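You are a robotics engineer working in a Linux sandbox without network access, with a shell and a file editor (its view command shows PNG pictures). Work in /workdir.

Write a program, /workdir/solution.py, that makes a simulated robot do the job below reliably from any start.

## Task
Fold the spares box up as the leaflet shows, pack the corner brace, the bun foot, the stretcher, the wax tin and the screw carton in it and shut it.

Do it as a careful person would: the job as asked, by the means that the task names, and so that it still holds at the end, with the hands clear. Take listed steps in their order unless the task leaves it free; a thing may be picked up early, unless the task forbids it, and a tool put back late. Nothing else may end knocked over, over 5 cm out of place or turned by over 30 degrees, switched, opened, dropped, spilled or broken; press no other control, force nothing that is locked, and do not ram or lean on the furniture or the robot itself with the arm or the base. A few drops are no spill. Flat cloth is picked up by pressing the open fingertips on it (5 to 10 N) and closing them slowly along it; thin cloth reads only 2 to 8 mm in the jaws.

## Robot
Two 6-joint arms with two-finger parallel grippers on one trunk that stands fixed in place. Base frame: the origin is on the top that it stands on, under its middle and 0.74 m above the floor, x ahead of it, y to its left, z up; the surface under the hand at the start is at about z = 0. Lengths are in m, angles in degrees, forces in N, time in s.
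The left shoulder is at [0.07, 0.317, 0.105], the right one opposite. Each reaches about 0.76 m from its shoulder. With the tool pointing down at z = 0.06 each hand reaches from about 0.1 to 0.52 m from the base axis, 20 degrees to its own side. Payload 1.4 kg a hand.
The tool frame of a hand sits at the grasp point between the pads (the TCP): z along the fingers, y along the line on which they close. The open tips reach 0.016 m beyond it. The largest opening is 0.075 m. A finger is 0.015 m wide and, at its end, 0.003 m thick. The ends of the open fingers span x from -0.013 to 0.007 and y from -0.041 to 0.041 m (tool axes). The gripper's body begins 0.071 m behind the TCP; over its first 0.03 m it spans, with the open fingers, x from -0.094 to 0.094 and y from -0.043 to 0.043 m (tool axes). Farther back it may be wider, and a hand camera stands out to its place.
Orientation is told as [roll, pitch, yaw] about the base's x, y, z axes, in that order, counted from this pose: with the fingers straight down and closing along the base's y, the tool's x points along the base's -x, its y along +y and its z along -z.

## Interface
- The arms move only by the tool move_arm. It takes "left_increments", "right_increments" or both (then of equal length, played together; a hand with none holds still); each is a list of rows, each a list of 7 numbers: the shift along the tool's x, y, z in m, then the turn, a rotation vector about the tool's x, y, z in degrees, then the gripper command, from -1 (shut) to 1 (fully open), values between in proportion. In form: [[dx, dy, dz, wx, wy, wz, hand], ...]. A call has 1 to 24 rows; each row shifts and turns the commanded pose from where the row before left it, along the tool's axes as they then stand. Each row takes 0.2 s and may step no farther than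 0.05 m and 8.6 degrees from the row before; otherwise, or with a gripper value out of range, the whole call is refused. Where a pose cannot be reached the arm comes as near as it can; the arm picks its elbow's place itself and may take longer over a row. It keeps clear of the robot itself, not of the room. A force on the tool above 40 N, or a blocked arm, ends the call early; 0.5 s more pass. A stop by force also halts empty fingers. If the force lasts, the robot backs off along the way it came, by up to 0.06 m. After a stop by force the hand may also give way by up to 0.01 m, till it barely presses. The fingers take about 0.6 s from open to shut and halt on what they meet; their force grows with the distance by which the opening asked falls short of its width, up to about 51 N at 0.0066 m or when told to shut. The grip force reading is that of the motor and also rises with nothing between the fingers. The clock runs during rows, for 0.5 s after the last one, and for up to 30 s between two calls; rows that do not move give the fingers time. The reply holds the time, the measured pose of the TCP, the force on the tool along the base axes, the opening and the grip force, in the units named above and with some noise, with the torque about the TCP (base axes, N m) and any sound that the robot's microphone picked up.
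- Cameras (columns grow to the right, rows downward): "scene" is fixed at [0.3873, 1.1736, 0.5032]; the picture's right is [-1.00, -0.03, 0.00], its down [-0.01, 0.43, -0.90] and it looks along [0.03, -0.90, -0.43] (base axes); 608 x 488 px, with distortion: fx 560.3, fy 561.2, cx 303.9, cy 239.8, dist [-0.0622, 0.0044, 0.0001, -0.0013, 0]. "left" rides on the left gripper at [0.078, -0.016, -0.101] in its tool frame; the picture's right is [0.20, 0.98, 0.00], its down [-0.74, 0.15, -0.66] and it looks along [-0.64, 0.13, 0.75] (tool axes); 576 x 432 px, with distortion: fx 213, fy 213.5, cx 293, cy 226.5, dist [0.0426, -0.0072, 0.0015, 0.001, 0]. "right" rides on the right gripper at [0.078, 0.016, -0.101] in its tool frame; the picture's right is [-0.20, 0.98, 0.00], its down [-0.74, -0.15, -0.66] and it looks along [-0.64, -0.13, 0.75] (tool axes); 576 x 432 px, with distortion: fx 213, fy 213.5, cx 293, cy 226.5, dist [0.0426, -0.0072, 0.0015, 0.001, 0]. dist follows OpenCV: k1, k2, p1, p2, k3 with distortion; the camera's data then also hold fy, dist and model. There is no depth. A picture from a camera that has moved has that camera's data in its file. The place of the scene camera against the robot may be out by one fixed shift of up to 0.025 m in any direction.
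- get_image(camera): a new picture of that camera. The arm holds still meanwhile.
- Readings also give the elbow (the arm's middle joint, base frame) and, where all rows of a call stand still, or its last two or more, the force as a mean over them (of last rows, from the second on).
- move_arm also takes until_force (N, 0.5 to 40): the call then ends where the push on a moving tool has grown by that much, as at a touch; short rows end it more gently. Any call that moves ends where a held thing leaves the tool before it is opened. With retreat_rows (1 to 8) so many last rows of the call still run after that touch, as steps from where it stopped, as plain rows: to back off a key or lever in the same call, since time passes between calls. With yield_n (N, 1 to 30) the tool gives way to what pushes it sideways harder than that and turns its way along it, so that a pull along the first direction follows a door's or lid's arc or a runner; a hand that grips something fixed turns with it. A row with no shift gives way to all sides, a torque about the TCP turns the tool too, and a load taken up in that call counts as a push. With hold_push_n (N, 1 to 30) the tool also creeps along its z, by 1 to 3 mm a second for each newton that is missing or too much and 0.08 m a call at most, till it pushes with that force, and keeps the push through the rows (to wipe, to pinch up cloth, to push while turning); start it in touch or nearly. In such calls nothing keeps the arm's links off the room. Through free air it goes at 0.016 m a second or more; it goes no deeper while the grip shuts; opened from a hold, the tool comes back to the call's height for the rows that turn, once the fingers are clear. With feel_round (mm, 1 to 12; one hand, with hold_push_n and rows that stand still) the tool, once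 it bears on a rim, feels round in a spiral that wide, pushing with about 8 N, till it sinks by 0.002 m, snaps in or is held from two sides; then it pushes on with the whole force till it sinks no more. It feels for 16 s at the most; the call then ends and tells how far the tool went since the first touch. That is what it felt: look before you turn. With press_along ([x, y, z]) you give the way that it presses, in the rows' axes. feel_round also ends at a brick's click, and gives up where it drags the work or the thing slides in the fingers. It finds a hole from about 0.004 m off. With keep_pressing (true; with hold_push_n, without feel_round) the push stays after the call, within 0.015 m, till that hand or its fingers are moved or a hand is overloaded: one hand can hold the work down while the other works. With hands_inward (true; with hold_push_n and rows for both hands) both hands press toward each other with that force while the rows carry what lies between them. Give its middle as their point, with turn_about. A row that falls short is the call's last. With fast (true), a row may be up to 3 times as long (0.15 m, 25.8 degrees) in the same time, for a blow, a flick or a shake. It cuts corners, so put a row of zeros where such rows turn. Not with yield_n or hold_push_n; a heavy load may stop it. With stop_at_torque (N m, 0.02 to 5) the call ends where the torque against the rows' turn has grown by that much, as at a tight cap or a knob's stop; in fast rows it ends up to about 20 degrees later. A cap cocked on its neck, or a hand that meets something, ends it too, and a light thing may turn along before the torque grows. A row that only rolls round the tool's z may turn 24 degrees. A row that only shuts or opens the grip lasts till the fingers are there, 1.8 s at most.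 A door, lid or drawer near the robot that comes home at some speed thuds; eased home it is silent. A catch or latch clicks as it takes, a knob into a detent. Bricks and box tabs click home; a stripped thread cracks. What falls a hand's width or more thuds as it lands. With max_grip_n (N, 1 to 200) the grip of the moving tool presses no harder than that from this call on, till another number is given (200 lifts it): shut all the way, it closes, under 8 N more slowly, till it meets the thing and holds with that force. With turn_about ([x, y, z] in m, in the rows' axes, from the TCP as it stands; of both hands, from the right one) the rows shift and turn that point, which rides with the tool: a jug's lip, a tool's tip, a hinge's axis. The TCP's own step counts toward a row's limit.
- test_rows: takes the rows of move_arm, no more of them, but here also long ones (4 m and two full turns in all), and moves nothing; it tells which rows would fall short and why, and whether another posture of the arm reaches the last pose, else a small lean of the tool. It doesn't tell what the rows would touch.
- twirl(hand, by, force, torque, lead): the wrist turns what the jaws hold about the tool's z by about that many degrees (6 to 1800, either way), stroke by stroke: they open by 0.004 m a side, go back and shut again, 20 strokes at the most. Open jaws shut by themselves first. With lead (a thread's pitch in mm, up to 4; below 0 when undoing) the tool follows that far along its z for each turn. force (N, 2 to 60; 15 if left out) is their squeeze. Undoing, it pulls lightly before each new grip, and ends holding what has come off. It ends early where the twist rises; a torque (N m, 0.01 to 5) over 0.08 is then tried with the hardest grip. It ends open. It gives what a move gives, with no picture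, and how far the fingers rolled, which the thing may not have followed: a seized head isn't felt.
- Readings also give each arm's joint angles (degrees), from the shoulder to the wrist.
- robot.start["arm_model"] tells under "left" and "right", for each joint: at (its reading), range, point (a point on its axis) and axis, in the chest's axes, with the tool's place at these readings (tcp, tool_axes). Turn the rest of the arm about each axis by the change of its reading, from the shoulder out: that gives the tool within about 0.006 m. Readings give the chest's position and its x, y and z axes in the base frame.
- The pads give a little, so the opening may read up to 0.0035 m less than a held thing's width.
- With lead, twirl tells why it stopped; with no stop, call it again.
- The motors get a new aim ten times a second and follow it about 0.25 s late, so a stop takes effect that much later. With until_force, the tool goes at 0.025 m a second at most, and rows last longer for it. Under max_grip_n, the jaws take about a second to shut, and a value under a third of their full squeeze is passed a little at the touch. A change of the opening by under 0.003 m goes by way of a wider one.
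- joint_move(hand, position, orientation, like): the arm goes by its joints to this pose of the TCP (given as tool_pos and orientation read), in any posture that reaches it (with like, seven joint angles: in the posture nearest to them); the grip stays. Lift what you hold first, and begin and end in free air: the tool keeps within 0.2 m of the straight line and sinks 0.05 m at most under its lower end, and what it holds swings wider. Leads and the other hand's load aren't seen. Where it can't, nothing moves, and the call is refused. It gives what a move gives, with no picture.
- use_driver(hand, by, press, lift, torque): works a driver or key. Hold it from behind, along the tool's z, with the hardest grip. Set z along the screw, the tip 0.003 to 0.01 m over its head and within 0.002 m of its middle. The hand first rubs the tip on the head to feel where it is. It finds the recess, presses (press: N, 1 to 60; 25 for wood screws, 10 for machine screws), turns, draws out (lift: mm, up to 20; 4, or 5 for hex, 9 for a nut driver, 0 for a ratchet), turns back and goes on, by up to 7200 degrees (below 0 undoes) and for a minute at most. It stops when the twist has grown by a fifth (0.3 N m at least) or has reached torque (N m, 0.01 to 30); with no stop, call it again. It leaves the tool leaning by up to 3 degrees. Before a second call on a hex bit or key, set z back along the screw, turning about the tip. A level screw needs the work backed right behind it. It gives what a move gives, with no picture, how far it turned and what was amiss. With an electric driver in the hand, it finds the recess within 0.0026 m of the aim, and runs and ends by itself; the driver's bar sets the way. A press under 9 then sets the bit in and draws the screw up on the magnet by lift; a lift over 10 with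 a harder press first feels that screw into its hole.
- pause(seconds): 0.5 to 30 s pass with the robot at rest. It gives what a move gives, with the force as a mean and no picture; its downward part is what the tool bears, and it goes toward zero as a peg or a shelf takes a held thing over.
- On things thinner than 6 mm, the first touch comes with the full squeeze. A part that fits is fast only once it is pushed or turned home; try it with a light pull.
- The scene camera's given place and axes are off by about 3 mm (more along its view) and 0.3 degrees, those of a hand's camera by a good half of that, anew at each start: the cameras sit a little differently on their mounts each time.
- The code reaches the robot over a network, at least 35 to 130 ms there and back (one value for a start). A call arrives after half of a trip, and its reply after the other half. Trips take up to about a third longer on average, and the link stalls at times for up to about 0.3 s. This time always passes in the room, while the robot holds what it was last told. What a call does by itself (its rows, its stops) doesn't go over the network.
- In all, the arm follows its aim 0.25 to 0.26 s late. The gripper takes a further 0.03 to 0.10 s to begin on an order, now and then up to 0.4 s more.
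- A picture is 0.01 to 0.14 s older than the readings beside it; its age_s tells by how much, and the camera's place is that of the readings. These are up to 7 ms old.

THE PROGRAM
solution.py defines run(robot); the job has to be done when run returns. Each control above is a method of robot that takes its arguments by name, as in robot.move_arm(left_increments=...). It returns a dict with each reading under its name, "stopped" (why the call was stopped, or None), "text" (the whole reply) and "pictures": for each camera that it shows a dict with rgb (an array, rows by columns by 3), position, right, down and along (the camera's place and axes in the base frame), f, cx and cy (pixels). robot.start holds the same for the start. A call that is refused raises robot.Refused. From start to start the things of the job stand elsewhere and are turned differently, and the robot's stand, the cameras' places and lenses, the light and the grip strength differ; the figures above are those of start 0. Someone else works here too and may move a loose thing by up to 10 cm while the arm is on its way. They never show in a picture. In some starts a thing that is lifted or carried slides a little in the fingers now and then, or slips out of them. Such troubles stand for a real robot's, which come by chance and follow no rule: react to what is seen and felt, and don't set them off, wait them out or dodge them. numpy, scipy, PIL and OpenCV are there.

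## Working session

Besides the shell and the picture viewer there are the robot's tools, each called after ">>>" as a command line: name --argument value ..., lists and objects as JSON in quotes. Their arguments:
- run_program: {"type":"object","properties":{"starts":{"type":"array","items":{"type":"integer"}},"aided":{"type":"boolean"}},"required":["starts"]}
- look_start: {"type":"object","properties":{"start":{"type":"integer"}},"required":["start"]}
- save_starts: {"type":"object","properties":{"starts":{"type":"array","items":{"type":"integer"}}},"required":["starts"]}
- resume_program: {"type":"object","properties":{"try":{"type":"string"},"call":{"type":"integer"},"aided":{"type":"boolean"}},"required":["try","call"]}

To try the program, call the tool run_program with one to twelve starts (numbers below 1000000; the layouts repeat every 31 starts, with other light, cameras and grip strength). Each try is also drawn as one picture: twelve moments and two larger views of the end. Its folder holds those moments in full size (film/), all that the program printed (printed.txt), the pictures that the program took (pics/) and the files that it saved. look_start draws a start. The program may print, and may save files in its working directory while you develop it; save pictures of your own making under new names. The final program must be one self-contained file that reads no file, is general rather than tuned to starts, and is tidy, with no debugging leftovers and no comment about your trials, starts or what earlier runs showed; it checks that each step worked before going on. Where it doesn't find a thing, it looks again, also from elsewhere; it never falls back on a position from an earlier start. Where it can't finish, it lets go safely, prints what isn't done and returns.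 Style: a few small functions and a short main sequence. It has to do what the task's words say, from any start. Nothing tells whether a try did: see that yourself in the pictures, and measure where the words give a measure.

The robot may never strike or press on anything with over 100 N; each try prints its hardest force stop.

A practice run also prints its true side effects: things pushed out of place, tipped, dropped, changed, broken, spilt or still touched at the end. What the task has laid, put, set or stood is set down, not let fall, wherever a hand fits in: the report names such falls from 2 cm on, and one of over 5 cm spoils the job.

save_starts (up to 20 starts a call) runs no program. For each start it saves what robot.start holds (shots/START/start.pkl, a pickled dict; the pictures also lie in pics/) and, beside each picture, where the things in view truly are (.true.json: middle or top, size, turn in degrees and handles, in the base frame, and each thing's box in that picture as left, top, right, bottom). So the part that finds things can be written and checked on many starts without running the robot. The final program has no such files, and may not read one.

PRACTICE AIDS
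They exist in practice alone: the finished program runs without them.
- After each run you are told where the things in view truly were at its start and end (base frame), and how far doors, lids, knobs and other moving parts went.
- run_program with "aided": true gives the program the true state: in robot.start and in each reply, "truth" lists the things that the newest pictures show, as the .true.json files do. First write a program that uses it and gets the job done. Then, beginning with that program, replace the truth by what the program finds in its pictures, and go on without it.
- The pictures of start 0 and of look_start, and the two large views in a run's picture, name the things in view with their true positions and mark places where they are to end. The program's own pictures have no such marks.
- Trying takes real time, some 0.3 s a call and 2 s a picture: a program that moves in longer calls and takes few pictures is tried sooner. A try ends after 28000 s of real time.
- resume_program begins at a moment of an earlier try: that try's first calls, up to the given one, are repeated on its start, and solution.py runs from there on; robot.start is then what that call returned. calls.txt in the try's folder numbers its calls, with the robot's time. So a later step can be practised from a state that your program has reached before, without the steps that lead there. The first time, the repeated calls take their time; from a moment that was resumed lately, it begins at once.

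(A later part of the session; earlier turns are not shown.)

```bash
cd /workdir && cat src/60_stage.py src/70_fold.py
```

```text
# ---------------------------------------------------------------- bringing the box where a fold can be made
# A plan gives each hand's steps in the box's frame; with two hands, the second one holds still.

SPARES = ["stretcher", "corner brace", "screw carton", "bun foot", "wax tin"]
HOME = np.array([207, 212, 7])


def hand_down(facing=0, tilt=0):
    """The fingers downward, with the side away from the camera facing that way and tilted up."""
    return spin(Z, facing) @ DOWN @ spin(Y, -tilt)


def on_bench(spots):
    return BENCH @ flat(*np.moveaxis(np.asarray(spots, float), -1, 0))


def spot_of(T):
    T = inv(BENCH) @ T
    return vector(T[0, 3], T[1, 3], heading(T))


def above(hand, step):
    """The step from which a hand comes down on a wall: higher, and leaning toward its arm's foot to stay in reach."""
    out = place(step.pose) - place(inv(on_bench(HOME)) @ shift(*FOOT[hand]))
    pivot = shift(*place(step.pose)) @ spin(Z, atan(out[1], out[0]))
    return Step(shift(z=50) @ pivot @ spin(Y, -8) @ inv(pivot) @ step.pose, step.width)


def plan_room(job, plan, boxes, ignoring=SPARES):
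    """The least room that the arms have in a plan, for each of these poses of the box."""
    found, bulk, aimed = [], [], []
    for hand, steps in plan.items():
        poses, widths, loads = (np.array(column) for column in zip(*steps))
        q = joints(hand, boxes[..., None, :, :] @ poses)
        bent = give(hand, q, loads)
        share = bearable(hand, q, bent)
        read = q + bent * np.minimum(share, 1)[..., None] - job.arms.error[hand]
        bulk.append(balls(hand, q, widths))
        aimed.append(as_read(hand, balls(hand, read, widths)))
        found += [own_room(hand, q - job.arms.error[hand], widths), own_room(hand, read, widths), 35 * share - 20,
                  job.scene.room(bulk[-1], ["box", "bench", *ignoring])]
    if len(bulk) == 2:
        found += [gap_between(moving, still[..., -1:, :, :]) + spare for (moving, still), spare in ((bulk, 5), (aimed, 0))]
    return np.min([room.min(-1) for room in found], axis=0)


def box_room(scene, boxes):
    """Room around the box at these poses, but for the spares."""
    points = apply(boxes, rim(scene.angles, 30))
    column = np.hypot(norm((points - place(STAND[LEFT]))[..., :2], axis=-1), 8 * np.maximum(12 - points[..., 2], 0)) - 60
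    return np.minimum(scene.distance(points, ["box", *SPARES]), column).min(-1)


def in_the_way(job, points, wanted):
    scene = job.scene
    return [name for name in SPARES if name in scene.places and not is_packed(scene, name)
            and (to_solid(points, name, scene.places[name]) < wanted).any()]


def stage(job, plan, *choices):
    """Choose a plan's arguments from the choices, moving the box and the spares as far as it needs."""
    options = list(product(*choices))
    plans = [plan(*option) for option in options]
    for tries_left in (2, 1, 0):
        room = np.array([plan_room(job, each, job.scene.box) for each in plans])
        if room.max() > 2 * tries_left:
            break
        carry_box(job, best_spot(job, plans))
    else:
        raise Snag("the hands have no room for it")
    best = np.argmax(np.minimum(room, 15))
    for hand, steps in plans[best].items():
        swept = np.array([balls(hand, joints(hand, step.pose), step.width) for step in moved(job.scene.box, steps)])
        for name in in_the_way(job, swept, RADII + 6):
            set_aside(job, name, swept[swept[..., 2] < 60])
    return options[best]


def box_spots(scene):
    """Spots where the box has room, the nearest to home first."""
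    away = np.random.default_rng(0).normal(size=(1500, 3)) * np.linspace(0, 1.5, 1500)[:, None] ** 0.5
    spots = HOME + away[np.argsort(norm(away * (1, 2, 1), axis=1))] * (30, 80, 9)
    return spots[box_room(scene, on_bench(spots)) > 14]


def best_spot(job, plans):
    """The spot nearest to home where one of the plans has ample room, or else the roomiest."""
    spots, room = box_spots(job.scene), np.zeros(0)
    while len(room) < len(spots) and room.max(initial=0) < 14:
        boxes = on_bench(spots[len(room):len(room) + 60])
        room = np.r_[room, np.max([plan_room(job, plan, boxes) for plan in plans], axis=0)]
    if room.max(initial=0) <= 0:
        raise Snag("the box has no place where the hands can get at it")
    return spots[np.argmax(np.minimum(room, 14))]


def act(job, hand, *steps, **options):
    """Make steps that are given in the box's frame."""
    job.arms.move(hand, *moved(job.scene.box, steps), **options)


def approach(job, hand, step):
    """Bring a hand to a step above the box, and look whether the box is still where it was."""
    before = job.scene.box
    travel(job, hand, before @ step.pose, step.width)
    check_box(job, hand)
    if norm(place(before @ step.pose) - place(job.scene.box @ step.pose)) > 12:
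        raise Snag("the box has moved")


def wall_grips(angles):
    """Ways to hold the box by a wall that stands: the steps above it and on it."""
    for name, middle in (("front wall", 3), ("right side", 0), ("left side", 0)):
        if angles.get(name, 0) > 65:
            for tilt, along, facing in product((10, -10, 30), (0, -45, 45), (0, 180)):
                T = PANELS[name].crease @ shift(along, -middle, 26) @ hand_down(facing, tilt)
                yield [above(LEFT, Step(T, 50)), Step(T, 50)]


def carry_box(job, spot):
    """Slide the box to a spot on the bench, holding it by a wall."""
    scene, start = job.scene, spot_of(job.scene.box)
    way = route(start, spot, lambda spots: box_room(scene, on_bench(spots)), 14, np.array([25, 50, 8]))
    boxes = on_bench(way[2::3])
    swept = apply(boxes, rim(scene.angles, 12))
    for name in in_the_way(job, swept, 10):
        gaps = to_solid(swept, name, scene.places[name]).min(-1)
        if gaps.min() < gaps[0] - 1:
            set_aside(job, name, swept.reshape(-1, 3))
    grips = list(wall_grips(scene.angles))
    room = [plan_room(job, {LEFT: steps}, boxes).min() for steps in grips]
    if max(room, default=0) <= 0:
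        raise Snag("the box can't be held to move it")
    over, on = grips[np.argmax(np.minimum(room, 20))]
    park(job, RIGHT)
    approach(job, LEFT, over)
    act(job, LEFT, on, pace=12)
    job.arms.set_jaws(LEFT, 0)
    job.arms.move(LEFT, *(Step(box @ on.pose, 0) for box in boxes), pace=12, hold=2)
    scene.box = boxes[-1]
    job.arms.set_jaws(LEFT, 45)
    act(job, LEFT, over)
    inspect(job, LEFT)


def bring_home(job):
    """Bring the box to where both hands work best."""
    for spot in box_spots(job.scene)[:1]:
        if rows_needed(job.scene.box, on_bench(spot), 12, 3) > 1:
            carry_box(job, spot)


# ---------------------------------------------------------------- folding
# Card springs back by about a third, so each crease is bent well past the angle at which it is to rest.

CREASE_MOMENT = 420
EARS = ["left front ear", "right front ear", "left back ear", "right back ear"]
PINS = [(30, -245, 125, 25), (30, -245, 100, 25), (50, -262, 135, 35), (50, -262, 100, 35), (-10, -230, 140, 25)]


def height(name):
    return apply(inv(PANELS[name].crease), PANELS[name].corners)[:, 1].max()


def pinch(crease, hand, y, z, lean, width, inner=(0, 0), outer=(0, 0), twist=0, squeeze=0):
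    """A step with the inner fingertip at y and z of a crease's frame and the hand leaning inward.

    inner and outer are the forces of the two fingertips along that y and z.
    """
    T = shift(0, y, z) @ spin(X, lean)
    step = exerting(T @ shift(0, width / 2) @ hand, max(width - squeeze, 0), ((0, *inner), place(T)),
                    ((0, *outer), place(T @ shift(0, width))), moment=twist * X)
    return step._replace(pose=crease @ step.pose)


def expect(job, hand, name, angle, least):
    """Look at a crease that should rest at about this angle."""
    job.scene.angles[name] = angle
    inspect(job, hand, name)
    if job.scene.angles[name] < least:
        raise Snag(f"the {name} stands at only {job.scene.angles[name]:.0f} degrees")


def erect(job, name, lean, least):
    """Pin a flat panel's crease with one fingertip, lever its edge up with the other and fold it."""
    now, size = job.scene.angles.get(name, 0), height(name)
    if now >= least:
        return
    lean += 5 * (now > 45)

    def plan(hand, *grip):
        at = stance(name, *grip)
        return {hand: [at(-4, 75, -5, size + 10), at(-10, -1, -3, size + 10, (-3, -21)), at(-10, -1, 36, size + 10, (-3, -21)),
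                       at(-3, -1, lean, 0, (0, -12)), at(-3, 0, 0, 70), at(-8, 75, 0, 70)]}

    hand, *grip = stage(job, plan, FOOT, (0, -15, 15, -35, 35), (0, 12, -10, 22), (0, 180))
    at = stance(name, *grip)
    park(job, OTHER[hand])
    approach(job, hand, at(-4, 75, -5, size + 10))
    act(job, hand, at(-4, 14, -5, size + 10))
    act(job, hand, at(-4, 3, -5, size + 10, outer=(0, -3)), at(-12, 3, -5, size + 10, (-2, 0), (0, -3)), pace=4)
    act(job, hand, at(-12, -1, -3, size + 10, (0, -21), (0, -4)), rows=4)
    width = lever(job, hand, at, size) if now < 40 else size
    act(job, hand, *(at(-3, -1, *k, (0, -12)) for k in np.linspace((0, width), (lean, 0), 10)), hold=14, grip=FULL_GRIP)
    job.arms.set_jaws(hand, 12)
    act(job, hand, *(at(-3, -1, *k, (0, -12)) for k in np.linspace((lean, 16), (0, 70), 10)))
    act(job, hand, at(-3, 10, 0, 70), at(-8, 75, 0, 70), rows=3)
    expect(job, hand, name, 0.65 * (70 + lean), least)


def stance(name, along, tilt, facing):
    crease, hand = PANELS[name].crease @ shift(along), hand_down(facing, tilt)
    return lambda *args, **more: pinch(crease, hand, *args, **more)


def lever(job, hand, at, size):
    """Squeeze the edge and rock it up until it stands high enough to give way to the finger."""
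    y, span = -10, size + 10
    for stroke in range(7):
        act(job, hand, at(y, -1, -2, span, (-3, -21), (0, -2), squeeze=16), hold=2, grip=20)
        width = job.arms.width(hand)
        if stroke > 1 and width < span - 13:
            break
        act(job, hand, *(at(y, -1, lean, width, (-3, -21), (0, 2), squeeze=14) for lean in np.linspace(3, 36, 6)), hold=11)
        y, span = -3, size + 1
        act(job, hand, *(at(y, -1, lean, span + 7, (0, -10)) for lean in (36, *np.linspace(36, -2, 8))),
            *[at(y, -1, -2, span, (0, -8), (0, -2))] * 3, at(y, -1, -2, span, (0, -21), (0, -2)))
    return job.arms.width(hand)


def bending(angles, name, hand, point, grip, start, far, rest, force):
    """Steps that grip a standing panel at a point of its crease's frame and bend it: the way in, over and back.

    The force, exerted at the crease, keeps the box from turning along.
    """
    crease = folded(PANELS[name].parent, angles) @ PANELS[name].crease
    now = angles.get(name, 0)

    def at(angle, width=0, ahead=0, effort=0):
        T = crease @ hinge(angle) @ shift(*point) @ spin(X, ahead) @ grip
        return exerting(T, width, (effort * force, place(crease)), moment=effort * CREASE_MOMENT * crease[:3, 0])

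    first, last = at(now, 60, max(start - now, 0)), at(rest, 40)
    over = [at(a, effort=min((a - now) / 25, 1)) for a in np.arange(far, max(start, now), -7)[::-1]]
    back = [at(a, effort=(a - rest) / (far - rest)) for a in np.linspace(far, rest, 9)]
    return [above(hand, first), first], over, [*back, last, above(hand, last)]


def bend(job, hand, way_in, over, back):
    approach(job, hand, way_in[0])
    act(job, hand, way_in[1], pace=12)
    if job.arms.set_jaws(hand, 0) < 0.8:
        raise Snag("the fingers missed the card")
    act(job, hand, *over, hold=14)
    act(job, hand, *back[:-2])
    job.arms.set_jaws(hand, back[-1].width)
    act(job, hand, back[-1])


def pinning(x, y, facing, tilt):
    """Steps of the right hand that pin the flat lid to the bench, with the fingers apart so that it can't turn."""
    T = shift(x, y) @ hand_down(facing, tilt)
    return [Step(shift(z=70) @ T, 70), Step(shift(z=12) @ T, 70), Step(T, 70), exerting(T, 70, (-22 * Z, place(T)))]


def pin(job, steps):
    """Pin the lid, unless the right hand does so there already."""
    if job.arms.step[RIGHT].load.any() and rows_needed(job.arms.step[RIGHT].pose, job.scene.box @ steps[-1].pose, 12, 5) == 1:
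        return
    if free_room(job, RIGHT, joints(RIGHT, job.scene.box @ steps[0].pose), 70, ["box"]) < 40:
        park(job, LEFT)
    approach(job, RIGHT, steps[0])
    act(job, RIGHT, steps[1])
    act(job, RIGHT, *steps[2:], rows=5)


def turn_ear(job, name, far, least):
    """Turn an ear inward, with the right hand pinning the lid."""
    now, side = job.scene.angles.get(name, 0), PANELS[name].parent
    if now >= least:
        return
    erect(job, side, 44, 62)
    corner = place(PANELS[name].crease) * (0.8, 1, 0)
    up = np.sign(corner[0] * corner[1])

    def parts(pin_at, start, tilt, facing):
        arm = corner - (*pin_at[:2], 0)
        return bending({**job.scene.angles, side: 88}, name, LEFT, (4 * up, 44, CARD / 2), spin(Y, 90 * up) @ hand_down(facing, tilt),
                       start, far + 4 * (now > 45), 90, up * CREASE_MOMENT * np.cross(arm, Z) / dot(arm, arm))

    def plan(pin_at, *grip):
        way_in, over, back = parts(pin_at, *grip)
        return {LEFT: [*way_in, *over[::-5], back[-1]], RIGHT: pinning(*pin_at)}

    pin_at, *grip = stage(job, plan, PINS, (0, 25), (0, -12, 12), (90, -90))
    pin(job, pinning(*pin_at))
    bend(job, LEFT, *parts(pin_at, *grip))
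    expect(job, LEFT, name, 0.62 * (far - 15), least)


def set_wing(job, name):
    """Bend a wing until it rests all but upright: then it slips inside the side by itself, and grips there."""
    erect(job, name, 36, 55)
    far = 143
    while job.scene.angles[name] < 81:
        def parts(hand, along, tilt, facing):
            return bending(job.scene.angles, name, hand, (along, 18, CARD / 2), spin(X, -90) @ hand_down(facing, tilt), 84, far, 86, -6 * Z)

        def plan(hand, *grip):
            way_in, over, back = parts(hand, *grip)
            return {hand: [*way_in, *over[::-4], back[-1]]}

        if far > 152:
            raise Snag(f"the {name} won't stay up")
        hand, *grip = stage(job, plan, FOOT, (0, -20, 20), (0, 12, -10, 22), (0, 180))
        park(job, OTHER[hand])
        bend(job, hand, *parts(hand, *grip))
        expect(job, hand, name, 83, 55)
        far += 4


def set_flap(job):
    """Fold the flap right over on the lid, so that it rests leaning inward and clears the front wall."""
    erect(job, "flap", 46, 68)
    if job.scene.angles["flap"] >= 95:
        return

    def parts(*grip):
        at = stance("flap", *grip)

        def pushing(angle, pin_force=0, push=0, lift=0):
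            y, z = 49 + 29 * cos(angle) + 2 * sin(angle), 2 + 29 * sin(angle) - 2 * cos(angle)
            return at(-49, lift - 1, atan(z, y), np.hypot(y, z), (0.5 * push * sin(angle), -pin_force), (-push * sin(angle), push * cos(angle)))

        way_in = [pushing(50, lift=70), pushing(50, lift=12), pushing(50, 3), pushing(50, 16)]
        over = [pushing(a, np.interp(a, (140, 178), (16, 8)), np.interp(a, (80, 100, 170), (0, 8, 17))) for a in np.linspace(50, 178, 20)]
        return way_in, over, [pushing(a, 12) for a in np.linspace(178, 50, 14)] + way_in[-2::-1]

    def plan(hand, *grip):
        way_in, over, _ = parts(*grip)
        return {hand: way_in[::3] + over[::-4]}

    hand, *grip = stage(job, plan, FOOT, (0, -25, 25), (0, 12, -10, 22), (0, 180))
    way_in, over, back = parts(*grip)
    park(job, OTHER[hand])
    approach(job, hand, way_in[0])
    act(job, hand, *way_in[1:], rows=4)
    act(job, hand, *over, hold=15, grip=FULL_GRIP)
    act(job, hand, *back)
    expect(job, hand, "flap", 99, 95)


def rolling_in():
    """Steps that raise the front wall by the inner wall, roll that in and get the fingers astride of both."""
    def by_outer(y, z, lean, width, force, twist=0, tilt=15):
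        return pinch(shift(-55), hand_down(0, tilt), y - width * cos(lean), z - width * sin(lean), lean, width, outer=force, twist=twist)

    def on_wall(front, inner, out):
        top = np.interp(inner, (0, 135, 180), (0, 12, 70))
        return place(folded("inner wall", {"front wall": front, "wall top": top, "inner wall": inner - top}) @ shift(0, 141.8 + out))[1:]

    grip = by_outer(*on_wall(0, 90, 28), 0, 0, (0, 0))
    way_in = [Step(shift(0, 8, 50) @ grip.pose, 70), Step(shift(0, 8) @ grip.pose, 70)]
    lift = [by_outer(*on_wall(0, 90, 28), 0, 0, (-3, 0), 200), by_outer(*on_wall(25, 80, 28), 15, 0, (-7, -4), 300),
            by_outer(*on_wall(60, 50, 28), 20, 0, (-8, -4), 100), by_outer(*on_wall(93, 20, 28), 20, 0, (-8, -4))]
    roll = [by_outer(*on_wall(93, 40, 30), 10, 30, (-3, -3)), by_outer(*on_wall(92, 75, 34), 0, 30, (-2, -8)),
            by_outer(*on_wall(90, 88, 36), 0, 30, (3, -16)), by_outer(*on_wall(88, 100, 36), 0, 30, (8, -16)),
            by_outer(*on_wall(88, 130, 38), 5, 30, (7, -8)), by_outer(*on_wall(90, 150, 42), 15, 24, (5, -2)),
            by_outer(60, 24, 15, 0, (5, -2), tilt=10)]
    astride = [pinch(shift(-55), hand_down(0, -5), *key, inner=(3, -1))
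               for key in ((60, 25, 30, 0), (63, 26, 60, 0), (63, 26, 60, 55), (63, 25, 30, 55), (63, 24, 0, 55), (60, 14, 0, 30))]
    return way_in, lift, roll, astride


def seating(width, tilt, force=0, lift=0):
    """A step astride of the front wall, with the edge of the palm bearing on its top."""
    T = shift(-58, 81, 11.5 + lift) @ hand_down(0, -tilt)
    return exerting(T, width, (-force * Z, place(T @ shift(-94, 0, -89))))


def lock_front(job):
    """Raise the front wall, roll the inner wall over the ears and press its tabs into their slots."""
    if job.locked:
        return
    if job.scene.angles.get("front wall", 0) < 10:
        erect(job, "inner wall", 5, 35)
    way_in, lift, roll, astride = rolling_in()

    def plan(pin_at):
        return {LEFT: way_in + lift + roll[::2] + astride + [seating(10, 25, 32), seating(40, 0, lift=65)], RIGHT: pinning(*pin_at)}

    pin(job, pinning(*stage(job, plan, PINS)[0]))
    approach(job, LEFT, way_in[0])
    act(job, LEFT, way_in[1], pace=12)
    act(job, LEFT, *lift, rows=9, hold=5, grip=FULL_GRIP)
    for step in roll:
        act(job, LEFT, step, rows=7)
    if job.arms.pose(LEFT)[2, 3] > 36:
        raise Snag("the inner wall didn't roll in")
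    act(job, LEFT, *astride, rows=7)
    seat_tabs(job)
    act(job, LEFT, seating(10, 18), seating(40, 12), seating(40, 0, lift=65), rows=5)
    park(job, RIGHT)
    job.scene.angles.update({name: 90 for name in ("wall top", "inner wall", "left side", "right side", *EARS[:2])})
    expect(job, LEFT, "front wall", 90, 85)
    job.locked = True


def seat_tabs(job):
    """Squeeze the two walls together, bear on their top and ease the grip, until both tabs have clicked."""
    job.arms.heard = ""
    for _ in range(4):
        act(job, LEFT, seating(0, 12), rows=7, hold=8)
        act(job, LEFT, seating(10.5, 18), seating(10.5, 25, 5), seating(10.5, 25, 32), rows=7, hold=5)
        for width in (0, 9.5):
            act(job, LEFT, seating(width, 25, 32), hold=10)
        if job.arms.heard.count("click") >= 2:
            return
    raise Snag("the tabs didn't click into their slots")
```

```bash
cd /workdir && cat src/55_look.py src/80_pack.py src/90_main.py tmp/debug.py
```

```text
# ---------------------------------------------------------------- looking

SEEN = 0.5


def viewpoints(job, hand, target, distance, spread=1.0):
    """Hand poses with room around them whose camera has a point in plain sight; and how steeply each looks down."""
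    turn, lean, tilt, ahead, aside, farther = np.random.default_rng(0).uniform(-1, 1, (6, 700))
    outward = target - FOOT[hand]
    T = spin(Z, atan(outward[1], outward[0]) + 70 * spread * turn) @ spin(X, 25 * spread * lean) @ hand_down(0, 22 + 42 * tilt)
    seen = shift(*place(job.eyes.mount[hand])) @ spin(Y, 7 * ahead - 17) @ spin(X, 10 * aside) @ shift(z=distance * (1 + 0.2 * spread * farther))
    T = shift(*(target - place(T @ seen)).T) @ T
    room = free_room(job, hand, joints(hand, T), 0)
    T, seen = (each[room > np.clip(room.max() - 15, 18, 30)] for each in (T, seen))
    if not len(T):
        raise Snag("there is nowhere to look from")
    return T, -(T @ seen)[:, 2, 2]


def look_at(job, hand, target, distance=250):
    poses, steep = viewpoints(job, hand, target, distance)
    way = norm(joints(hand, poses) - job.arms.angles(hand), axis=1)
    travel(job, hand, poses[np.argmax(steep - way / 600)], 0)
    return job.eyes.picture(job, hand)


def look_all_round(job, hand, target, count):
    """Pictures of a point from postures as different as can be."""
    poses, steep = viewpoints(job, hand, target, 290, 1.3)
    poses = poses[steep > min(0.6, np.median(steep))]
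    q = joints(hand, poses) / (15, 15, 20, 25, 20, 45)
    chosen = [int(np.argmin(norm(joints(hand, poses) - job.arms.angles(hand), axis=1)))]
    while len(chosen) < count:
        chosen.append(int(np.argmax(norm(q[:, None] - q[chosen], axis=-1).min(1))))
    views = []
    while chosen:
        here = chosen.pop(0)
        travel(job, hand, poses[here], 0)
        views.append(job.eyes.picture(job, hand))
        chosen.sort(key=lambda k: norm(q[k] - q[here]))
    return views


def survey(job):
    """Find the blank and the leaflet, learn the arms' errors from the blank, and find the loose things."""
    scene = job.scene
    overview = job.eyes.picture(job, "scene")
    scene.places["leaflet"], _ = fit_thing(scene, "leaflet", [overview], guesses_near(on_bench((400, 200, -90)), 220, 30, 20000), (16, 12, 8, 5, 4))
    scene.box, _ = fit_box([overview], on_bench(HOME), {}, guesses_near(on_bench(HOME), 200, 90, 9000), (25, 18, 12, 8, 5, 3))
    views = []
    for hand, target in ((LEFT, shift(0, -50)), (RIGHT, shift(0, -190))):
        park(job, OTHER[hand])
        views += look_all_round(job, hand, place(scene.box @ target), 14)
    calibrate(job, views)
    scene.places["leaflet"], _ = fit_thing(scene, "leaflet", views, guesses_near(scene.places["leaflet"], 30, 4), (16, 10, 6, 4, 3))
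    for name in ("tape measure", "wax tin", "screw carton", "stretcher", "bun foot", "corner brace"):
        hunt(job, name, views)
    find_spare(job, "tape measure", RIGHT)


def hunt(job, name, views):
    """Find a thing in these pictures, or else look for it all over the bench."""
    spots = [(RIGHT, 380, -200), (RIGHT, 520, -150), (RIGHT, 380, -400), (RIGHT, 230, -150),
             (LEFT, 150, 480), (LEFT, 400, 500), (LEFT, 200, 680), (LEFT, 200, 230), (LEFT, 200, 0)]
    if SOLIDS[name].colour == "wood":
        spots = spots[4:] + spots[:4]
    while True:
        T, score = fit_thing(job.scene, name, views[::-1][:24])
        if score > SEEN:
            job.scene.places[name] = T
            return
        if not spots:
            raise Snag(f"the {name} is nowhere to be seen")
        hand, *spot = spots.pop(0)
        park(job, OTHER[hand])
        views.append(look_at(job, hand, place(on_bench((*spot, 0))), 300))


def check_spare(job, hand, name):
    """Look whether a spare is still where it was, and just where."""
    T, score = fit_thing(job.scene, name, [job.eyes.picture(job, hand)], guesses_near(job.scene.places[name], 8, 8), (4, 2, 1.2, 1))
    if score < 0.25:
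        raise Snag(f"the {name} has moved")


def find_spare(job, name, hand):
    """Take a close look at a spare, wherever it has got to."""
    places = job.scene.places
    for _ in range(3):
        before = places[name]
        view = look_at(job, hand, place(before), 200)
        T, score = fit_thing(job.scene, name, [view], guesses_near(before, 25, 180, 1500))
        if score > SEEN:
            places[name] = T
            return
        hunt(job, name, [view])
    raise Snag(f"the {name} can't be made out")


def check_box(job, hand):
    scene = job.scene
    box, score = fit_box([job.eyes.picture(job, hand)], scene.box, scene.angles, guesses_near(scene.box, 8, 2), (5, 3, 2, 1, 0.7))
    if score < 0.15:
        raise Snag("the box has moved")
    scene.box = box


def inspect(job, hand, crease=None):
    """Look at the box from above for its pose, and for the angle of a crease."""
    scene = job.scene
    target = folded(crease, scene.angles) @ PANELS[crease].crease if crease else shift(0, -40)
    view = look_at(job, hand, place(scene.box @ target) * 0.75 + place(scene.box @ shift(0, -80)) * 0.25, 220 if crease else 300)
    box, score = fit_box([view], scene.box, scene.angles, guesses_near(scene.box, 25, 6), (12, 8, 5, 3, 2, 1))
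    if score < 0.3:
        box, score = fit_box([view], scene.box, scene.angles, guesses_near(scene.box, 130, 45, 5000), (25, 18, 12, 8, 5, 3, 2, 1))
    if score < 0.3:
        raise Snag("the box can't be made out")
    scene.box = box
    if crease:
        scene.angles[crease] = fit_angle(view, box, scene.angles, crease)


def look_again(job):
    if job.arms.error[LEFT].any():
        park(job, RIGHT)
        inspect(job, LEFT)


# ---------------------------------------------------------------- packing

# Where each spare lies in the box; the strip behind the front wall stays free for the lid's flap.
SLOTS = {"stretcher": flat(0, -63, 0), "corner brace": flat(42, 37, 0), "screw carton": flat(56, -16, 90),
         "bun foot": flat(-57, 27, 0), "wax tin": flat(-9, -20, 0)}
Grasp = namedtuple("Grasp", "skew grip lean")


def is_packed(scene, name):
    """Whether a spare lies on the box's floor, clear of where the flap and the wings go."""
    corners = apply(inv(scene.box) @ scene.places[name], SOLIDS[name].corners)
    return bool(np.all((np.abs(corners[:, 0]) < 94) & (corners[:, 1] > -84) & (corners[:, 1] < 64)))


def backed_off(T, distance=62):
    return T @ shift(z=-distance)


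def opened(name, T, lean, extra):
    """The step with the jaws that much wider than a spare, and the lower fingertip no lower for it."""
    width = np.minimum(SOLIDS[name].size[1] + extra, 75)
    return Step(shift(z=np.abs(sin(lean)) * (width - SOLIDS[name].size[1]) / 2) @ T, width)


def grasps(job, name, hand):
    """The ways in which a hand can grip a spare where it lies, the best first."""
    length, width, tall = SOLIDS[name].size
    facings, skews = (np.arange(0, 360, 15), [0]) if SOLIDS[name].rounding else ([0, 180], [0, -12, 12, -24, 24])
    facing, skew, tilt, lean, along = grid(facings, skews, np.r_[-32:40:8, 40:53:3], [0, -12, 12, -24, 24, -34, 34, -44, 44],
                                           [0, -35, 35] if length > 100 else [0])
    low = 1.5 + 6 * np.abs(sin(tilt)) + (tall - 21) * (SOLIDS[name].rounding == 0) / 2
    grip = (flat(along, 0, facing) @ shift((tall / 2 - low) * np.tan(np.radians(tilt - 20)), 4 * sin(lean), low + np.abs(sin(lean)) * width / 2)
            @ spin(X, lean) @ hand_down(0, tilt))
    T, opening, _ = opened(name, job.scene.places[name] @ spin(Z, skew) @ grip, lean, 24)
    room = np.minimum(free_room(job, hand, joints(hand, T), opening, [name, "bench"]),
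                      free_room(job, hand, joints(hand, backed_off(T)), opening))
    cost = np.abs(tilt - 18) / 3 + np.abs(lean) + np.abs(skew) + np.abs(along) - 2 * np.minimum(room, 10)
    return [Grasp(skew[k], grip[k], lean[k]) for k in np.argsort(cost) if room[k] > 0]


def lifted(T):
    """Straight up by a wall's height, and a little back so as to stay in reach."""
    return shift(z=WALL + 10) @ backed_off(T, 10)


def transfer(job, name, targets, lean=90, hands=FOOT):
    """Move a spare to the first of the targets that a hand can set it down on; False if there is none."""
    for hand in hands:
        best, most = None, -3
        for grasp in [g for g in grasps(job, name, hand) if abs(g.lean) <= lean][:80]:
            T, opening, _ = opened(name, targets @ grasp.grip, grasp.lean, 9)
            room = np.minimum(*(free_room(job, hand, joints(hand, pose), opening, [name, "bench"]) for pose in (T, lifted(T))))
            if room.max() > most + 1:
                best, most = (grasp, targets[np.argmax(np.minimum(room, 8))]), room.max()
            if most > 2:
                break
        if best:
            pick_up(job, name, hand, best[0])
            set_down(job, name, hand, *best)
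            return True
    return False


def pick_up(job, name, hand, grasp):
    arms, places = job.arms, job.scene.places

    def around(extra):
        return opened(name, places[name] @ spin(Z, grasp.skew) @ grasp.grip, grasp.lean, extra)

    planned = around(24)
    travel(job, hand, backed_off(planned.pose), planned.width)
    check_spare(job, hand, name)
    if rows_needed(planned.pose, around(24).pose, 10, 10) > 1:
        raise Snag(f"the {name} has moved")
    arms.move(hand, Step(backed_off(around(24).pose, 45), planned.width), around(24), pace=7, hold=2)
    arms.move(hand, around(0), rows=5, grip=20)
    if abs(arms.set_jaws(hand, 0, grip=20) - SOLIDS[name].size[1] + 1) > 5 + abs(grasp.lean) / 4:
        raise Snag(f"the {name} isn't gripped right")


def set_down(job, name, hand, grasp, target):
    arms, places = job.arms, job.scene.places
    T = target @ grasp.grip
    del places[name]
    try:
        arms.move(hand, Step(backed_off(arms.step[hand].pose, 40), 0), pace=10, carrying=True)
        travel(job, hand, lifted(T), 0, cargo=apply(inv(grasp.grip), along_outline(footprint(name), 15)[0]))
        arms.move(hand, Step(shift(z=12) @ T, 0), pace=10, carrying=True)
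        arms.move(hand, Step(T, 0), pace=4, hold=2, carrying=True)
    finally:
        last = arms.pose(hand) @ inv(grasp.grip)
        places[name] = flat(*place(last)[:2], heading(last))
    places[name] = target
    clear = opened(name, T, grasp.lean, 9)
    arms.set_jaws(hand, arms.width(hand))
    arms.move(hand, clear, rows=3, hold=3)
    arms.move(hand, Step(lifted(clear.pose), clear.width), pace=10)
    find_spare(job, name, hand)


def footprint(name):
    x, y, _ = SOLIDS[name].size / 2
    return np.array([(x, y, 0), (-x, y, 0), (-x, -y, 0), (x, -y, 0)])


def free_spots(job, name, near, avoid):
    """Poses on the bench where a spare would lie clear of all else and of the points to avoid, the nearest first."""
    poses = on_bench(vector(*grid(np.arange(60, 520, 25), np.arange(-560, 620, 25), np.arange(0, 360, 30))))
    points = apply(poses, along_outline(footprint(name), 25)[0])
    taken = np.vstack([avoid, cover(job.scene.box, job.scene.angles)])
    room = np.min([job.scene.distance(points, [name, "box"]) - 30, cKDTree(taken[:, :2]).query(points[..., :2])[0] - 30,
                   apply(inv(BENCH), points)[..., 0] - 15, *(norm(points - foot, axis=-1) - 130 for foot in FOOT.values())], axis=0)
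    poses = poses[room.min(-1) > 0]
    return poses[np.argsort(norm(place(poses) - near, axis=1), kind="stable")[:600]]


def cover(box, angles):
    """Points all over the bench under the box."""
    points = rim(angles)
    return apply(box, vector(*grid(*np.linspace(points.min(0), points.max(0), 20).T[:2]), 0))


def set_aside(job, name, avoid):
    """Move a spare out of the way of the points to avoid, and of the box at home."""
    here = place(job.scene.places[name])
    hand = min(FOOT, key=lambda each: norm(here - FOOT[each]))
    park(job, OTHER[hand])
    find_spare(job, name, hand)
    spots = free_spots(job, name, 0.85 * here + 0.15 * FOOT[hand], np.vstack([avoid, cover(on_bench(HOME), {})]))
    if not transfer(job, name, spots, hands=[hand, OTHER[hand]]):
        raise Snag(f"the {name} is in the way and can't be moved")


def pack(job, name):
    """Lay a spare in the box, by way of a handier place if need be."""
    scene = job.scene
    turns = spin(Z, np.arange(0, 360, 15 if SOLIDS[name].rounding else 180))
    for _ in range(4):
        if is_packed(scene, name):
            return
        here = place(scene.places[name])
        hand = min(FOOT, key=lambda each: norm(here - FOOT[each]))
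        park(job, OTHER[hand])
        find_spare(job, name, hand)
        if transfer(job, name, scene.box @ shift(z=CARD) @ SLOTS[name] @ turns, lean=12, hands=[hand]):
            continue
        if hand == RIGHT:
            handier = scene.box @ shift(10, -205, CARD) @ spin(Z, np.arange(0, 360, 15))
        else:
            handier = free_spots(job, name, 0.6 * here + 0.4 * FOOT[LEFT], np.zeros((0, 3)))
        if not transfer(job, name, handier, hands=[hand, OTHER[hand]]):
            break
    raise Snag(f"no hand can bring the {name} to the box")


# ---------------------------------------------------------------- shutting the lid

def holding_front(tip=0, lift=0, width=0):
    """A step of the left hand that holds the front wall by its corner, with the box tipped forward."""
    return Step(shift(0, 86) @ spin(X, -tip) @ shift(-72, -5, 43 + lift) @ hand_down(0, 58), width)


def swinging(roll, aside):
    """Steps of the right hand, shut and on its side: under the lid, over with it, home and away."""
    def prod(x, y, z, tilt):
        return Step(shift(x, y, z) @ hand_down(100, tilt) @ spin(Z, roll), 0)

    def behind(back, lid, out, tilt=62, x=-50):
        return prod(*place(folded("lid", {"back wall": back, "lid": lid}) @ shift(x, -135 - out, -3)), tilt)

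    under = [prod(aside, -325, 75, 55), prod(aside, -300, 56, 68), prod(aside, -230, 52, 72), behind(30, 0, 90, 72, aside / 2)]
    over = [behind(*key) for key in ((50, 0, 100, 70, -10), (70, 0, 110, 70, -25), (85, 0, 115, 65, -40), (90, 10, 120),
                                     (90, 30, 135), (90, 45, 135), (90, 55, 135), (90, 66, 135))]
    return under, over, [behind(90, lid, 125) for lid in (76, 84, 92)], moved(shift(z=45), [behind(90, 92, 100)])


def shut(job):
    """Tip the box to get a finger under the lid, then swing back wall and lid over and press the lid home."""
    def plan(*option):
        return {RIGHT: sum(swinging(*option), []), LEFT: [holding_front(0, 42, 35), holding_front(19), holding_front()]}

    under, over, home, away = swinging(*stage(job, plan, (90, -90), (0, 25, -25, 50)))
    park(job, RIGHT)
    approach(job, LEFT, holding_front(0, 42, 35))
    act(job, LEFT, holding_front(0, 0, 35), pace=10)
    job.arms.set_jaws(LEFT, 0)
    travel(job, RIGHT, job.scene.box @ under[0].pose, 0)
    act(job, LEFT, *(holding_front(tip) for tip in (6, 12, 19)), pace=2)
    act(job, RIGHT, *under[1:], pace=8)
    act(job, LEFT, holding_front(9), holding_front(), pace=2)
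    act(job, RIGHT, *over, pace=6)
    T = job.arms.pose(LEFT)
    job.arms.move(LEFT, Step(T, 13), hold=2)
    job.arms.move(LEFT, Step(backed_off(T), 13))
    act(job, RIGHT, *home, pace=5)
    act(job, RIGHT, exerting(home[-1].pose, 0, (-8 * Z, place(home[-1].pose))), rows=10, hold=10)
    act(job, RIGHT, home[-1], *away, rows=8)
    job.scene.angles.update({"back wall": 90, "lid": 90})
    park(job, RIGHT)
    expect(job, LEFT, "lid", 90, 87)


# ---------------------------------------------------------------- the job

class Job:
    def __init__(self, robot):
        self.arms, self.scene, self.eyes = Arms(robot), Scene(), Eyes(robot)
        self.locked = False


def attempt(job, work, *args):
    """Do a step; after a snag let go, look again and try anew."""
    for tries_left in range(5, -1, -1):
        try:
            if tries_left < 5:
                let_go(job)
                look_again(job)
            return work(job, *args)
        except Snag as snag:
            if not tries_left:
                raise
            print(f"Trying again: {snag}.")


STEPS = [("find the things", survey),
         ("raise the left side", erect, "left side", 44, 66),
         ("pull the box into reach", bring_home),
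         ("raise the right side", erect, "right side", 44, 66),
         *((f"turn the {ear} in", turn_ear, ear, 135, 65) for ear in EARS[:2]),
         *((f"turn the {ear} in", turn_ear, ear, 165, 87) for ear in EARS[2:]),
         ("lock the front wall", lock_front),
         ("fold the flap", set_flap),
         *((f"fold the {wing}", set_wing, wing) for wing in ("left wing", "right wing")),
         *((f"pack the {name}", pack, name) for name in SPARES),
         ("shut the lid", shut)]


def run(robot):
    job, to_do = Job(robot), list(STEPS)
    try:
        while to_do:
            attempt(job, *to_do[0][1:])
            to_do.pop(0)
    except (Snag, robot.Refused) as trouble:
        print(f"Stopped because {trouble}. Not done: {', '.join(step[0] for step in to_do)}.")
        let_go(job)
    for hand in FOOT:
        park(job, hand)


# ---- development harness
import pickle,time,traceback,os,copy
np.set_printoptions(suppress=True,precision=0,linewidth=220)
TN={'left lid wing':'left wing','right lid wing':'right wing','lid flap':'flap'}
AB=lambda n:''.join(w[0] for w in n.split()).upper() if ' ' in n else n[:3].upper()
class Spy:
    def __init__(s,robot): s.robot=robot; s.start=robot.start; s.Refused=robot.Refused; s.truth={}; s.fresh={}; s.n=0; s.log=[]; s.W=shift(); s.note(robot.start)
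    def note(s,r):
        if 'truth' in r: s.fresh={t['name']:t for t in r['truth']}; s.truth.update(s.fresh)
    def __getattr__(s,name):
        def call(**k):
            r=getattr(s.robot,name)(**k); s.n+=1; s.note(r); s.last=r
            ex=[l.replace(' hand out of reach, approached as far as the arm can','')[:110] for l in r['text'].split('\n') if not l.startswith(('left_','right_','chest','time_s','stops so')) and 'allow a turn' not in l and 'held thing' not in l and not l.startswith('stopped')] if name!='get_image' else []
            if ex: print(f'!{s.n}',ex)
            if name!='get_image':
                s.log.append((s.n,[f.name for f in traceback.extract_stack()[5:-1] if f.name not in('w','send','move','act','attempt')],{h:tuple(v) for h,v in JOB.arms.step.items()},{k:v for k,v in r.items() if k!='pictures'},[h[:-11] for h in k if 'incr' in h]))
            return r
        return call
    def pose(s,n): t=s.truth[n]; return s.W@flat(*np.multiply(t['centre'][:2],1000),t['yaw']+180*(n=='spares box'))
    def angles(s,fresh=False): return {TN.get(n[11:],n[11:]):t['now'] for n,t in (s.fresh if fresh else s.truth).items() if 'now' in t}
def wrap(n,f,where=None):
    g=getattr(where,n) if where else globals()[n]
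    def w(*a,**k): r=g(*a,**k); o=f(r,*a); return r if o is None else o
    setattr(where,n,w) if where else globals().__setitem__(n,w)
def state(job):
    return copy.deepcopy(dict(arms={k:({h:tuple(s) for h,s in v.items()} if k=='step' else {a:b for a,b in v.items() if a!='pictures'} if k=='reply' else v) for k,v in vars(job.arms).items() if k!='robot'},scene=vars(job.scene),eyes={k:v for k,v in vars(job.eyes).items() if k not in('robot','views')},job={k:v for k,v in vars(job).items() if k not in('arms','scene','eyes')},stand=STAND,W=SPY.W,truth=SPY.truth,fresh=SPY.fresh,n=SPY.n))
def keep(view,eyes,job,camera):
    p=dict(SPY.last['pictures'][camera]); p['rgb']=cv2.imencode('.png',np.asarray(p['rgb'],np.uint8))[1]
    pickle.dump((camera,p,state(job),[f.name for f in traceback.extract_stack()[5:-2] if f.name!='w']),open('views.pkl','ab'))
wrap('picture',keep,Eyes)
def d_box(r,views,box,angles,*a):
    if 'spares box' in SPY.fresh and views[0].camera!='scene':
        e=inv(SPY.pose('spares box'))@r[0]; bad=norm(place(e))>6 or abs(heading(e))>2
        if bad or r[1]<.35: print(f'<box {SPY.n} err{place(e)[:2]} {heading(e):.1f} s{r[1]:.2f}>',end=' ')
        if CHEAT and (bad or r[1]<.3): return SPY.pose('spares box'),1
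def d_angle(r,view,box,angles,name,*a):
    t=SPY.angles(1).get(name); print(f'{AB(name)}={r:.0f}/{t}',end=' ')
    if CHEAT and t is not None and abs(t-r)>2: return t
def d_thing(r,scene,name,views,*a):
    if name in SPY.truth and name not in('leaflet','tape measure') and (name in SPY.fresh or len(views)>1):
        e=inv(SPY.pose(name))@(r[0] if r[0] is not None else shift()); m=360 if 'brace' in name else 180; a=0 if SOLIDS[name].rounding else (heading(e)+m/2)%m-m/2; bad=norm(place(e)[:2])>5 or abs(a)>5
        if bad or r[1]<.55: print(f'<{name} {SPY.n} err{place(e)[:2]} {a:.0f} s{r[1]:.2f} t{SPY.truth[name]["tilt"]}>',end=' ')
        if CHEAT and (bad or r[1]<.55): return SPY.pose(name),1
wrap('calibrate',lambda r,j,v:setattr(SPY,'W',j.scene.box@inv(SPY.pose('spares box'))@SPY.W)); wrap('fit_box',d_box); wrap('fit_angle',d_angle); wrap('fit_thing',d_thing)
wrap('stage',lambda r,*a:print(str(r).replace(' ','').replace("'",''),end=' '))
wrap('carry_box',lambda r,j,s:print(f'CARRY{s}->{spot_of(j.scene.box)}',end=' '))
wrap('pick_up',lambda r,j,n,h,g:print(f'pick {AB(n)}:{h[0]} s{g.skew} l{g.lean} w{j.arms.width(h):.0f}',end=' '))
def run(robot):
    global SPY,JOB
    SPY=Spy(robot); first=0
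    if RESUME:
        S=pickle.load(open(f'/workdir/runs/{RESUME[0]}/state{RESUME[1]}.pkl','rb')); first=RESUME[1]; STAND.update(S['stand']); SPY.W=S['W']
        job=JOB=Job.__new__(Job); vars(job).update(S['job']); SPY.truth={**S['truth'],**SPY.truth}; SPY.n=S['n']
        for k,c in(('arms',Arms),('scene',Scene),('eyes',Eyes)):
            o=c.__new__(c); vars(o).update(S[k]); setattr(job,k,o)
        job.arms.robot=job.eyes.robot=SPY; job.arms.step={h:Step(*s) for h,s in job.arms.step.items()}
    else: job=JOB=Job(SPY)
    try:
        for k,st in list(enumerate(STEPS))[first:UNTIL]:
            pickle.dump(state(job),open(f'state{k}.pkl','wb')); print(f'|{k}@{SPY.n}',end=' ')
            attempt(job,*st[1:])
        pickle.dump(state(job),open(f'state{k+1}.pkl','wb')); print('DONE',SPY.n,job.arms.reply['time_s'],f'cpu{time.process_time():.0f}')
    except Snag as e: print('FAILED',st[0],e)
    finally: pickle.dump((SPY.log,job.arms.error),open('log.pkl','wb'))
```

```bash
cd /workdir && cat tmp/lg.py; python3 tmp/lg.py 77.5 200 245 'front wall' 'wall top' 'inner wall'; ls -t tmp/*.py | head -40
```

```text
"lg.py RUN a b [crease..]: calls in the true box frame"
exec(open('/workdir/tmp/off.py').read())
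np.set_printoptions(precision=0)
r=sys.argv[1]; L,err=pickle.load(open(rundir(r)+'/log.pkl','rb')); j=mkjob(pickle.load(open(sorted(glob.glob(rundir(r)+'/state*'),key=lambda f:int(f.split('state')[1][:-4]))[-1],'rb'))); a=j.arms; TR={}
f=lambda x:' '.join('%d'%round(v) for v in np.ravel(x))
for n,st,step,rep,hs in L:
    TR.update({t['name']:t for t in rep.get('truth',[])})
    if not int(sys.argv[2])<=n<=int(sys.argv[3]): continue
    a.reply=rep; h=hs[0]; B=j.W@tpose(TR,'spares box'); T=inv(B)@a.pose(h); S=inv(B)@step[h][0]; A=tangles({t['name']:t for t in rep.get('truth',[])})
    print(n,'/'.join(st[-2:]),h[0],'cmd',f(place(S)),'is',f(place(T)),'drot',f(rotation(inv(S)@T)),'w',f([step[h][1],a.width(h)]),'F',f(np.array(rep[h+'_contact_force'])@B[:3,:3]),'box',f(spot_of(B)),*[A.get(c) for c in sys.argv[4:] if c[0]!='-'],*(['q',f(a.angles(h))] if '-q' in sys.argv else []))
    if '-t' in sys.argv: print(*[l for l in rep['text'].split('\n') if 'reach' in l])
201 park/travel r cmd 36 -248 21 is 35 -248 17 drot 0 0 0 w 70 70 F 0 -1 -2 box 214 214 2 None None None
202 park/travel r cmd 260 -368 287 is 258 -366 284 drot 0 0 0 w 0 0 F 0 0 0 box 214 214 2 0.6 None None
203 approach/travel l cmd 34 168 72 is 35 167 73 drot 0 0 0 w 60 60 F 2 3 1 box 214 214 2 0.6 -0.0 -0.0
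204 approach/travel l cmd 34 168 72 is 34 168 73 drot 0 0 0 w 60 60 F 0 0 0 box 214 214 2 0.6 -0.0 -0.0
206 lock_front/erect l cmd 35 170 11 is 33 168 9 drot 0 0 0 w 60 60 F -2 -3 0 box 214 214 2 0.6 -0.0 -0.0
207 lock_front/erect l cmd 35 162 0 is 34 164 2 drot 0 0 0 w 60 60 F 1 4 5 box 214 214 2 0.6 -0.0 -0.0
208 lock_front/erect l cmd 35 162 -3 is 33 165 -4 drot -1 1 0 w 60 60 F 0 2 25 box 214 214 2 -0.1 0.9 -0.0
209 erect/lever l cmd 35 164 -2 is 33 162 -3 drot 0 0 -1 w 44 57 F 1 4 23 box 214 214 2 -0.1 1.3 0.2
210 erect/lever l cmd 35 157 16 is 34 150 11 drot 3 -1 -1 w 43 42 F -4 1 18 box 214 214 2 -0.0 1.4 1.3
211 erect/lever l cmd 34 167 -2 is 32 166 -2 drot 0 1 0 w 50 51 F 1 0 23 box 215 213 2 -0.1 0.2 -0.0
212 erect/lever l cmd 34 167 -2 is 33 164 -3 drot 1 1 0 w 34 49 F 1 2 22 box 215 213 2 -0.1 0.0 0.1
213 erect/lever l cmd 32 162 13 is 28 154 8 drot 3 0 -2 w 35 33 F -3 1 18 box 217 213 2 0.1 -0.8 6.9
214 erect/lever l cmd 33 168 -2 is 29 171 -2 drot 0 1 0 w 50 50 F -1 0 22 box 219 212 3 -0.4 -2.0 5.5
215 erect/lever l cmd 34 168 -2 is 31 165 -4 drot 1 1 -1 w 34 45 F 2 4 23 box 219 211 3 -0.6 -2.2 4.7
216 erect/lever l cmd 33 162 12 is 31 160 15 drot 1 -1 -1 w 31 41 F -2 3 17 box 219 211 3 -0.1 7.9 32.7
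217 erect/lever l cmd 33 168 -2 is 27 167 -2 drot 0 2 0 w 50 50 F -1 -1 22 box 219 212 3 -0.1 -0.6 12.2
218 erect/lever l cmd 33 168 -2 is 27 164 -3 drot 1 2 0 w 34 48 F -1 3 23 box 219 212 3 -0.1 -0.9 12.3
219 erect/lever l cmd 33 162 13 is 28 158 15 drot 1 0 -1 w 34 41 F -1 1 20 box 219 212 3 -0.2 6.5 45.2
220 erect/lever l cmd 33 168 -2 is 25 165 -2 drot 0 2 0 w 50 51 F 0 1 22 box 219 212 3 -0.1 0.1 19.3
221 erect/lever l cmd 33 168 -2 is 26 164 -3 drot 1 2 -2 w 34 45 F -1 2 22 box 219 212 3 -0.1 -1.2 20.5
222 erect/lever l cmd 33 161 12 is 26 157 15 drot 1 1 -1 w 31 38 F -1 -1 20 box 219 212 3 -0.2 5.3 56.3
223 erect/lever l cmd 32 168 -2 is 22 166 -3 drot 0 2 0 w 50 50 F -2 -2 24 box 221 212 3 -0.1 -0.1 26.5
224 erect/lever l cmd 32 167 -2 is 22 160 -3 drot 2 2 -1 w 34 42 F 0 2 24 box 220 213 3 -0.1 0.3 35.6
225 erect/lever l cmd 32 159 11 is 22 148 7 drot 2 2 0 w 28 26 F -1 0 17 box 220 213 3 -0.2 7.7 86.8
226 erect/lever l cmd 32 166 -2 is 22 166 -2 drot 0 2 0 w 50 50 F -1 0 22 box 220 214 3 -0.1 -0.2 45.9
227 erect/lever l cmd 32 166 -2 is 22 156 -4 drot 2 3 -1 w 34 35 F 1 2 24 box 220 214 3 -0.1 -0.3 46.3
228 lock_front/erect l cmd 32 140 -1 is 23 141 1 drot 0 2 -1 w 0 2 F 0 0 14 box 220 214 3 -0.2 6.3 88.3
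229 lock_front/erect l cmd 32 140 -1 is 23 141 1 drot 0 2 -1 w 0 2 F -1 1 14 box 220 214 3 -0.2 6.3 88.3
230 erect/set_jaws l cmd 31 141 -1 is 23 145 1 drot -1 1 -1 w 12 12 F -2 0 13 box 220 214 3 -0.1 3.1 79.4
231 lock_front/erect l cmd 29 180 -1 is 21 176 0 drot 0 2 0 w 70 70 F -1 -1 12 box 220 210 2 -0.1 0.1 49.8
232 lock_front/erect l cmd 29 175 75 is 30 176 72 drot 0 0 0 w 70 70 F -1 -2 -1 box 220 210 2 -0.1 0.1 49.8
233 look_at/travel l cmd 8 105 84 is 9 108 80 drot 0 0 0 w 0 0 F 2 1 1 box 220 210 2 -0.1 0.1 49.8
235 approach/travel r cmd 32 -244 70 is 33 -244 74 drot 0 0 0 w 70 70 F 0 1 1 box 220 210 2 -0.1 0.1 49.8
237 lock_front/pin r cmd 31 -245 12 is 30 -245 16 drot 0 0 0 w 70 70 F 0 -1 1 box 220 210 2 -0.1 0.1 49.8
238 lock_front/pin r cmd 31 -245 0 is 36 -250 -1 drot 0 1 0 w 70 70 F 0 -1 22 box 220 210 2 -0.1 0.1 49.8
239 approach/travel l cmd -57 150 80 is -56 149 79 drot 0 0 0 w 70 70 F 0 1 0 box 220 210 2 -0.1 0.1 49.8
241 lock_front l cmd -57 153 30 is -56 152 31 drot 0 0 0 w 70 70 F -1 -1 0 box 220 210 2 -0.1 0.1 49.8
242 lock_front l cmd -55 74 85 is -56 121 67 drot 1 0 0 w 0 2 F 0 10 2 box 219 209 2 14.0 8.5 82.7
243 lock_front l cmd -55 74 85 is -56 68 86 drot 0 0 0 w 0 2 F 0 4 8 box 219 209 2 90.0 -1.9 23.8
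244 lock_front l cmd -55 49 79 is -59 34 72 drot 3 1 0 w 30 30 F 0 0 1 box 219 209 2 89.8 4.4 64.4
245 lock_front l cmd -55 36 68 is -59 28 68 drot 1 1 -1 w 30 30 F -1 -1 6 box 219 209 2 94.0 5.0 66.5
tmp/debug.py
tmp/fake.py
tmp/off.py
tmp/c1.py
tmp/lg.py
tmp/c2.py
tmp/cal.py
tmp/ed.py
tmp/t.py
tmp/plan.py
tmp/exp11.py
tmp/ops.py
tmp/exp10.py
tmp/exp9.py
tmp/t1.py
tmp/lib.py
tmp/exp8.py
tmp/exp7.py
tmp/sag.py
tmp/exp6.py
tmp/exp5.py
tmp/selfc.py
tmp/exp4.py
tmp/lay2.py
tmp/exp3.py
tmp/k.py
tmp/grip.py
tmp/exp2.py
tmp/leaf.py
tmp/fit2.py
tmp/fit1.py
tmp/fit0.py
tmp/exp1.py
tmp/geo.py
tmp/lay.py
tmp/mont.py
```

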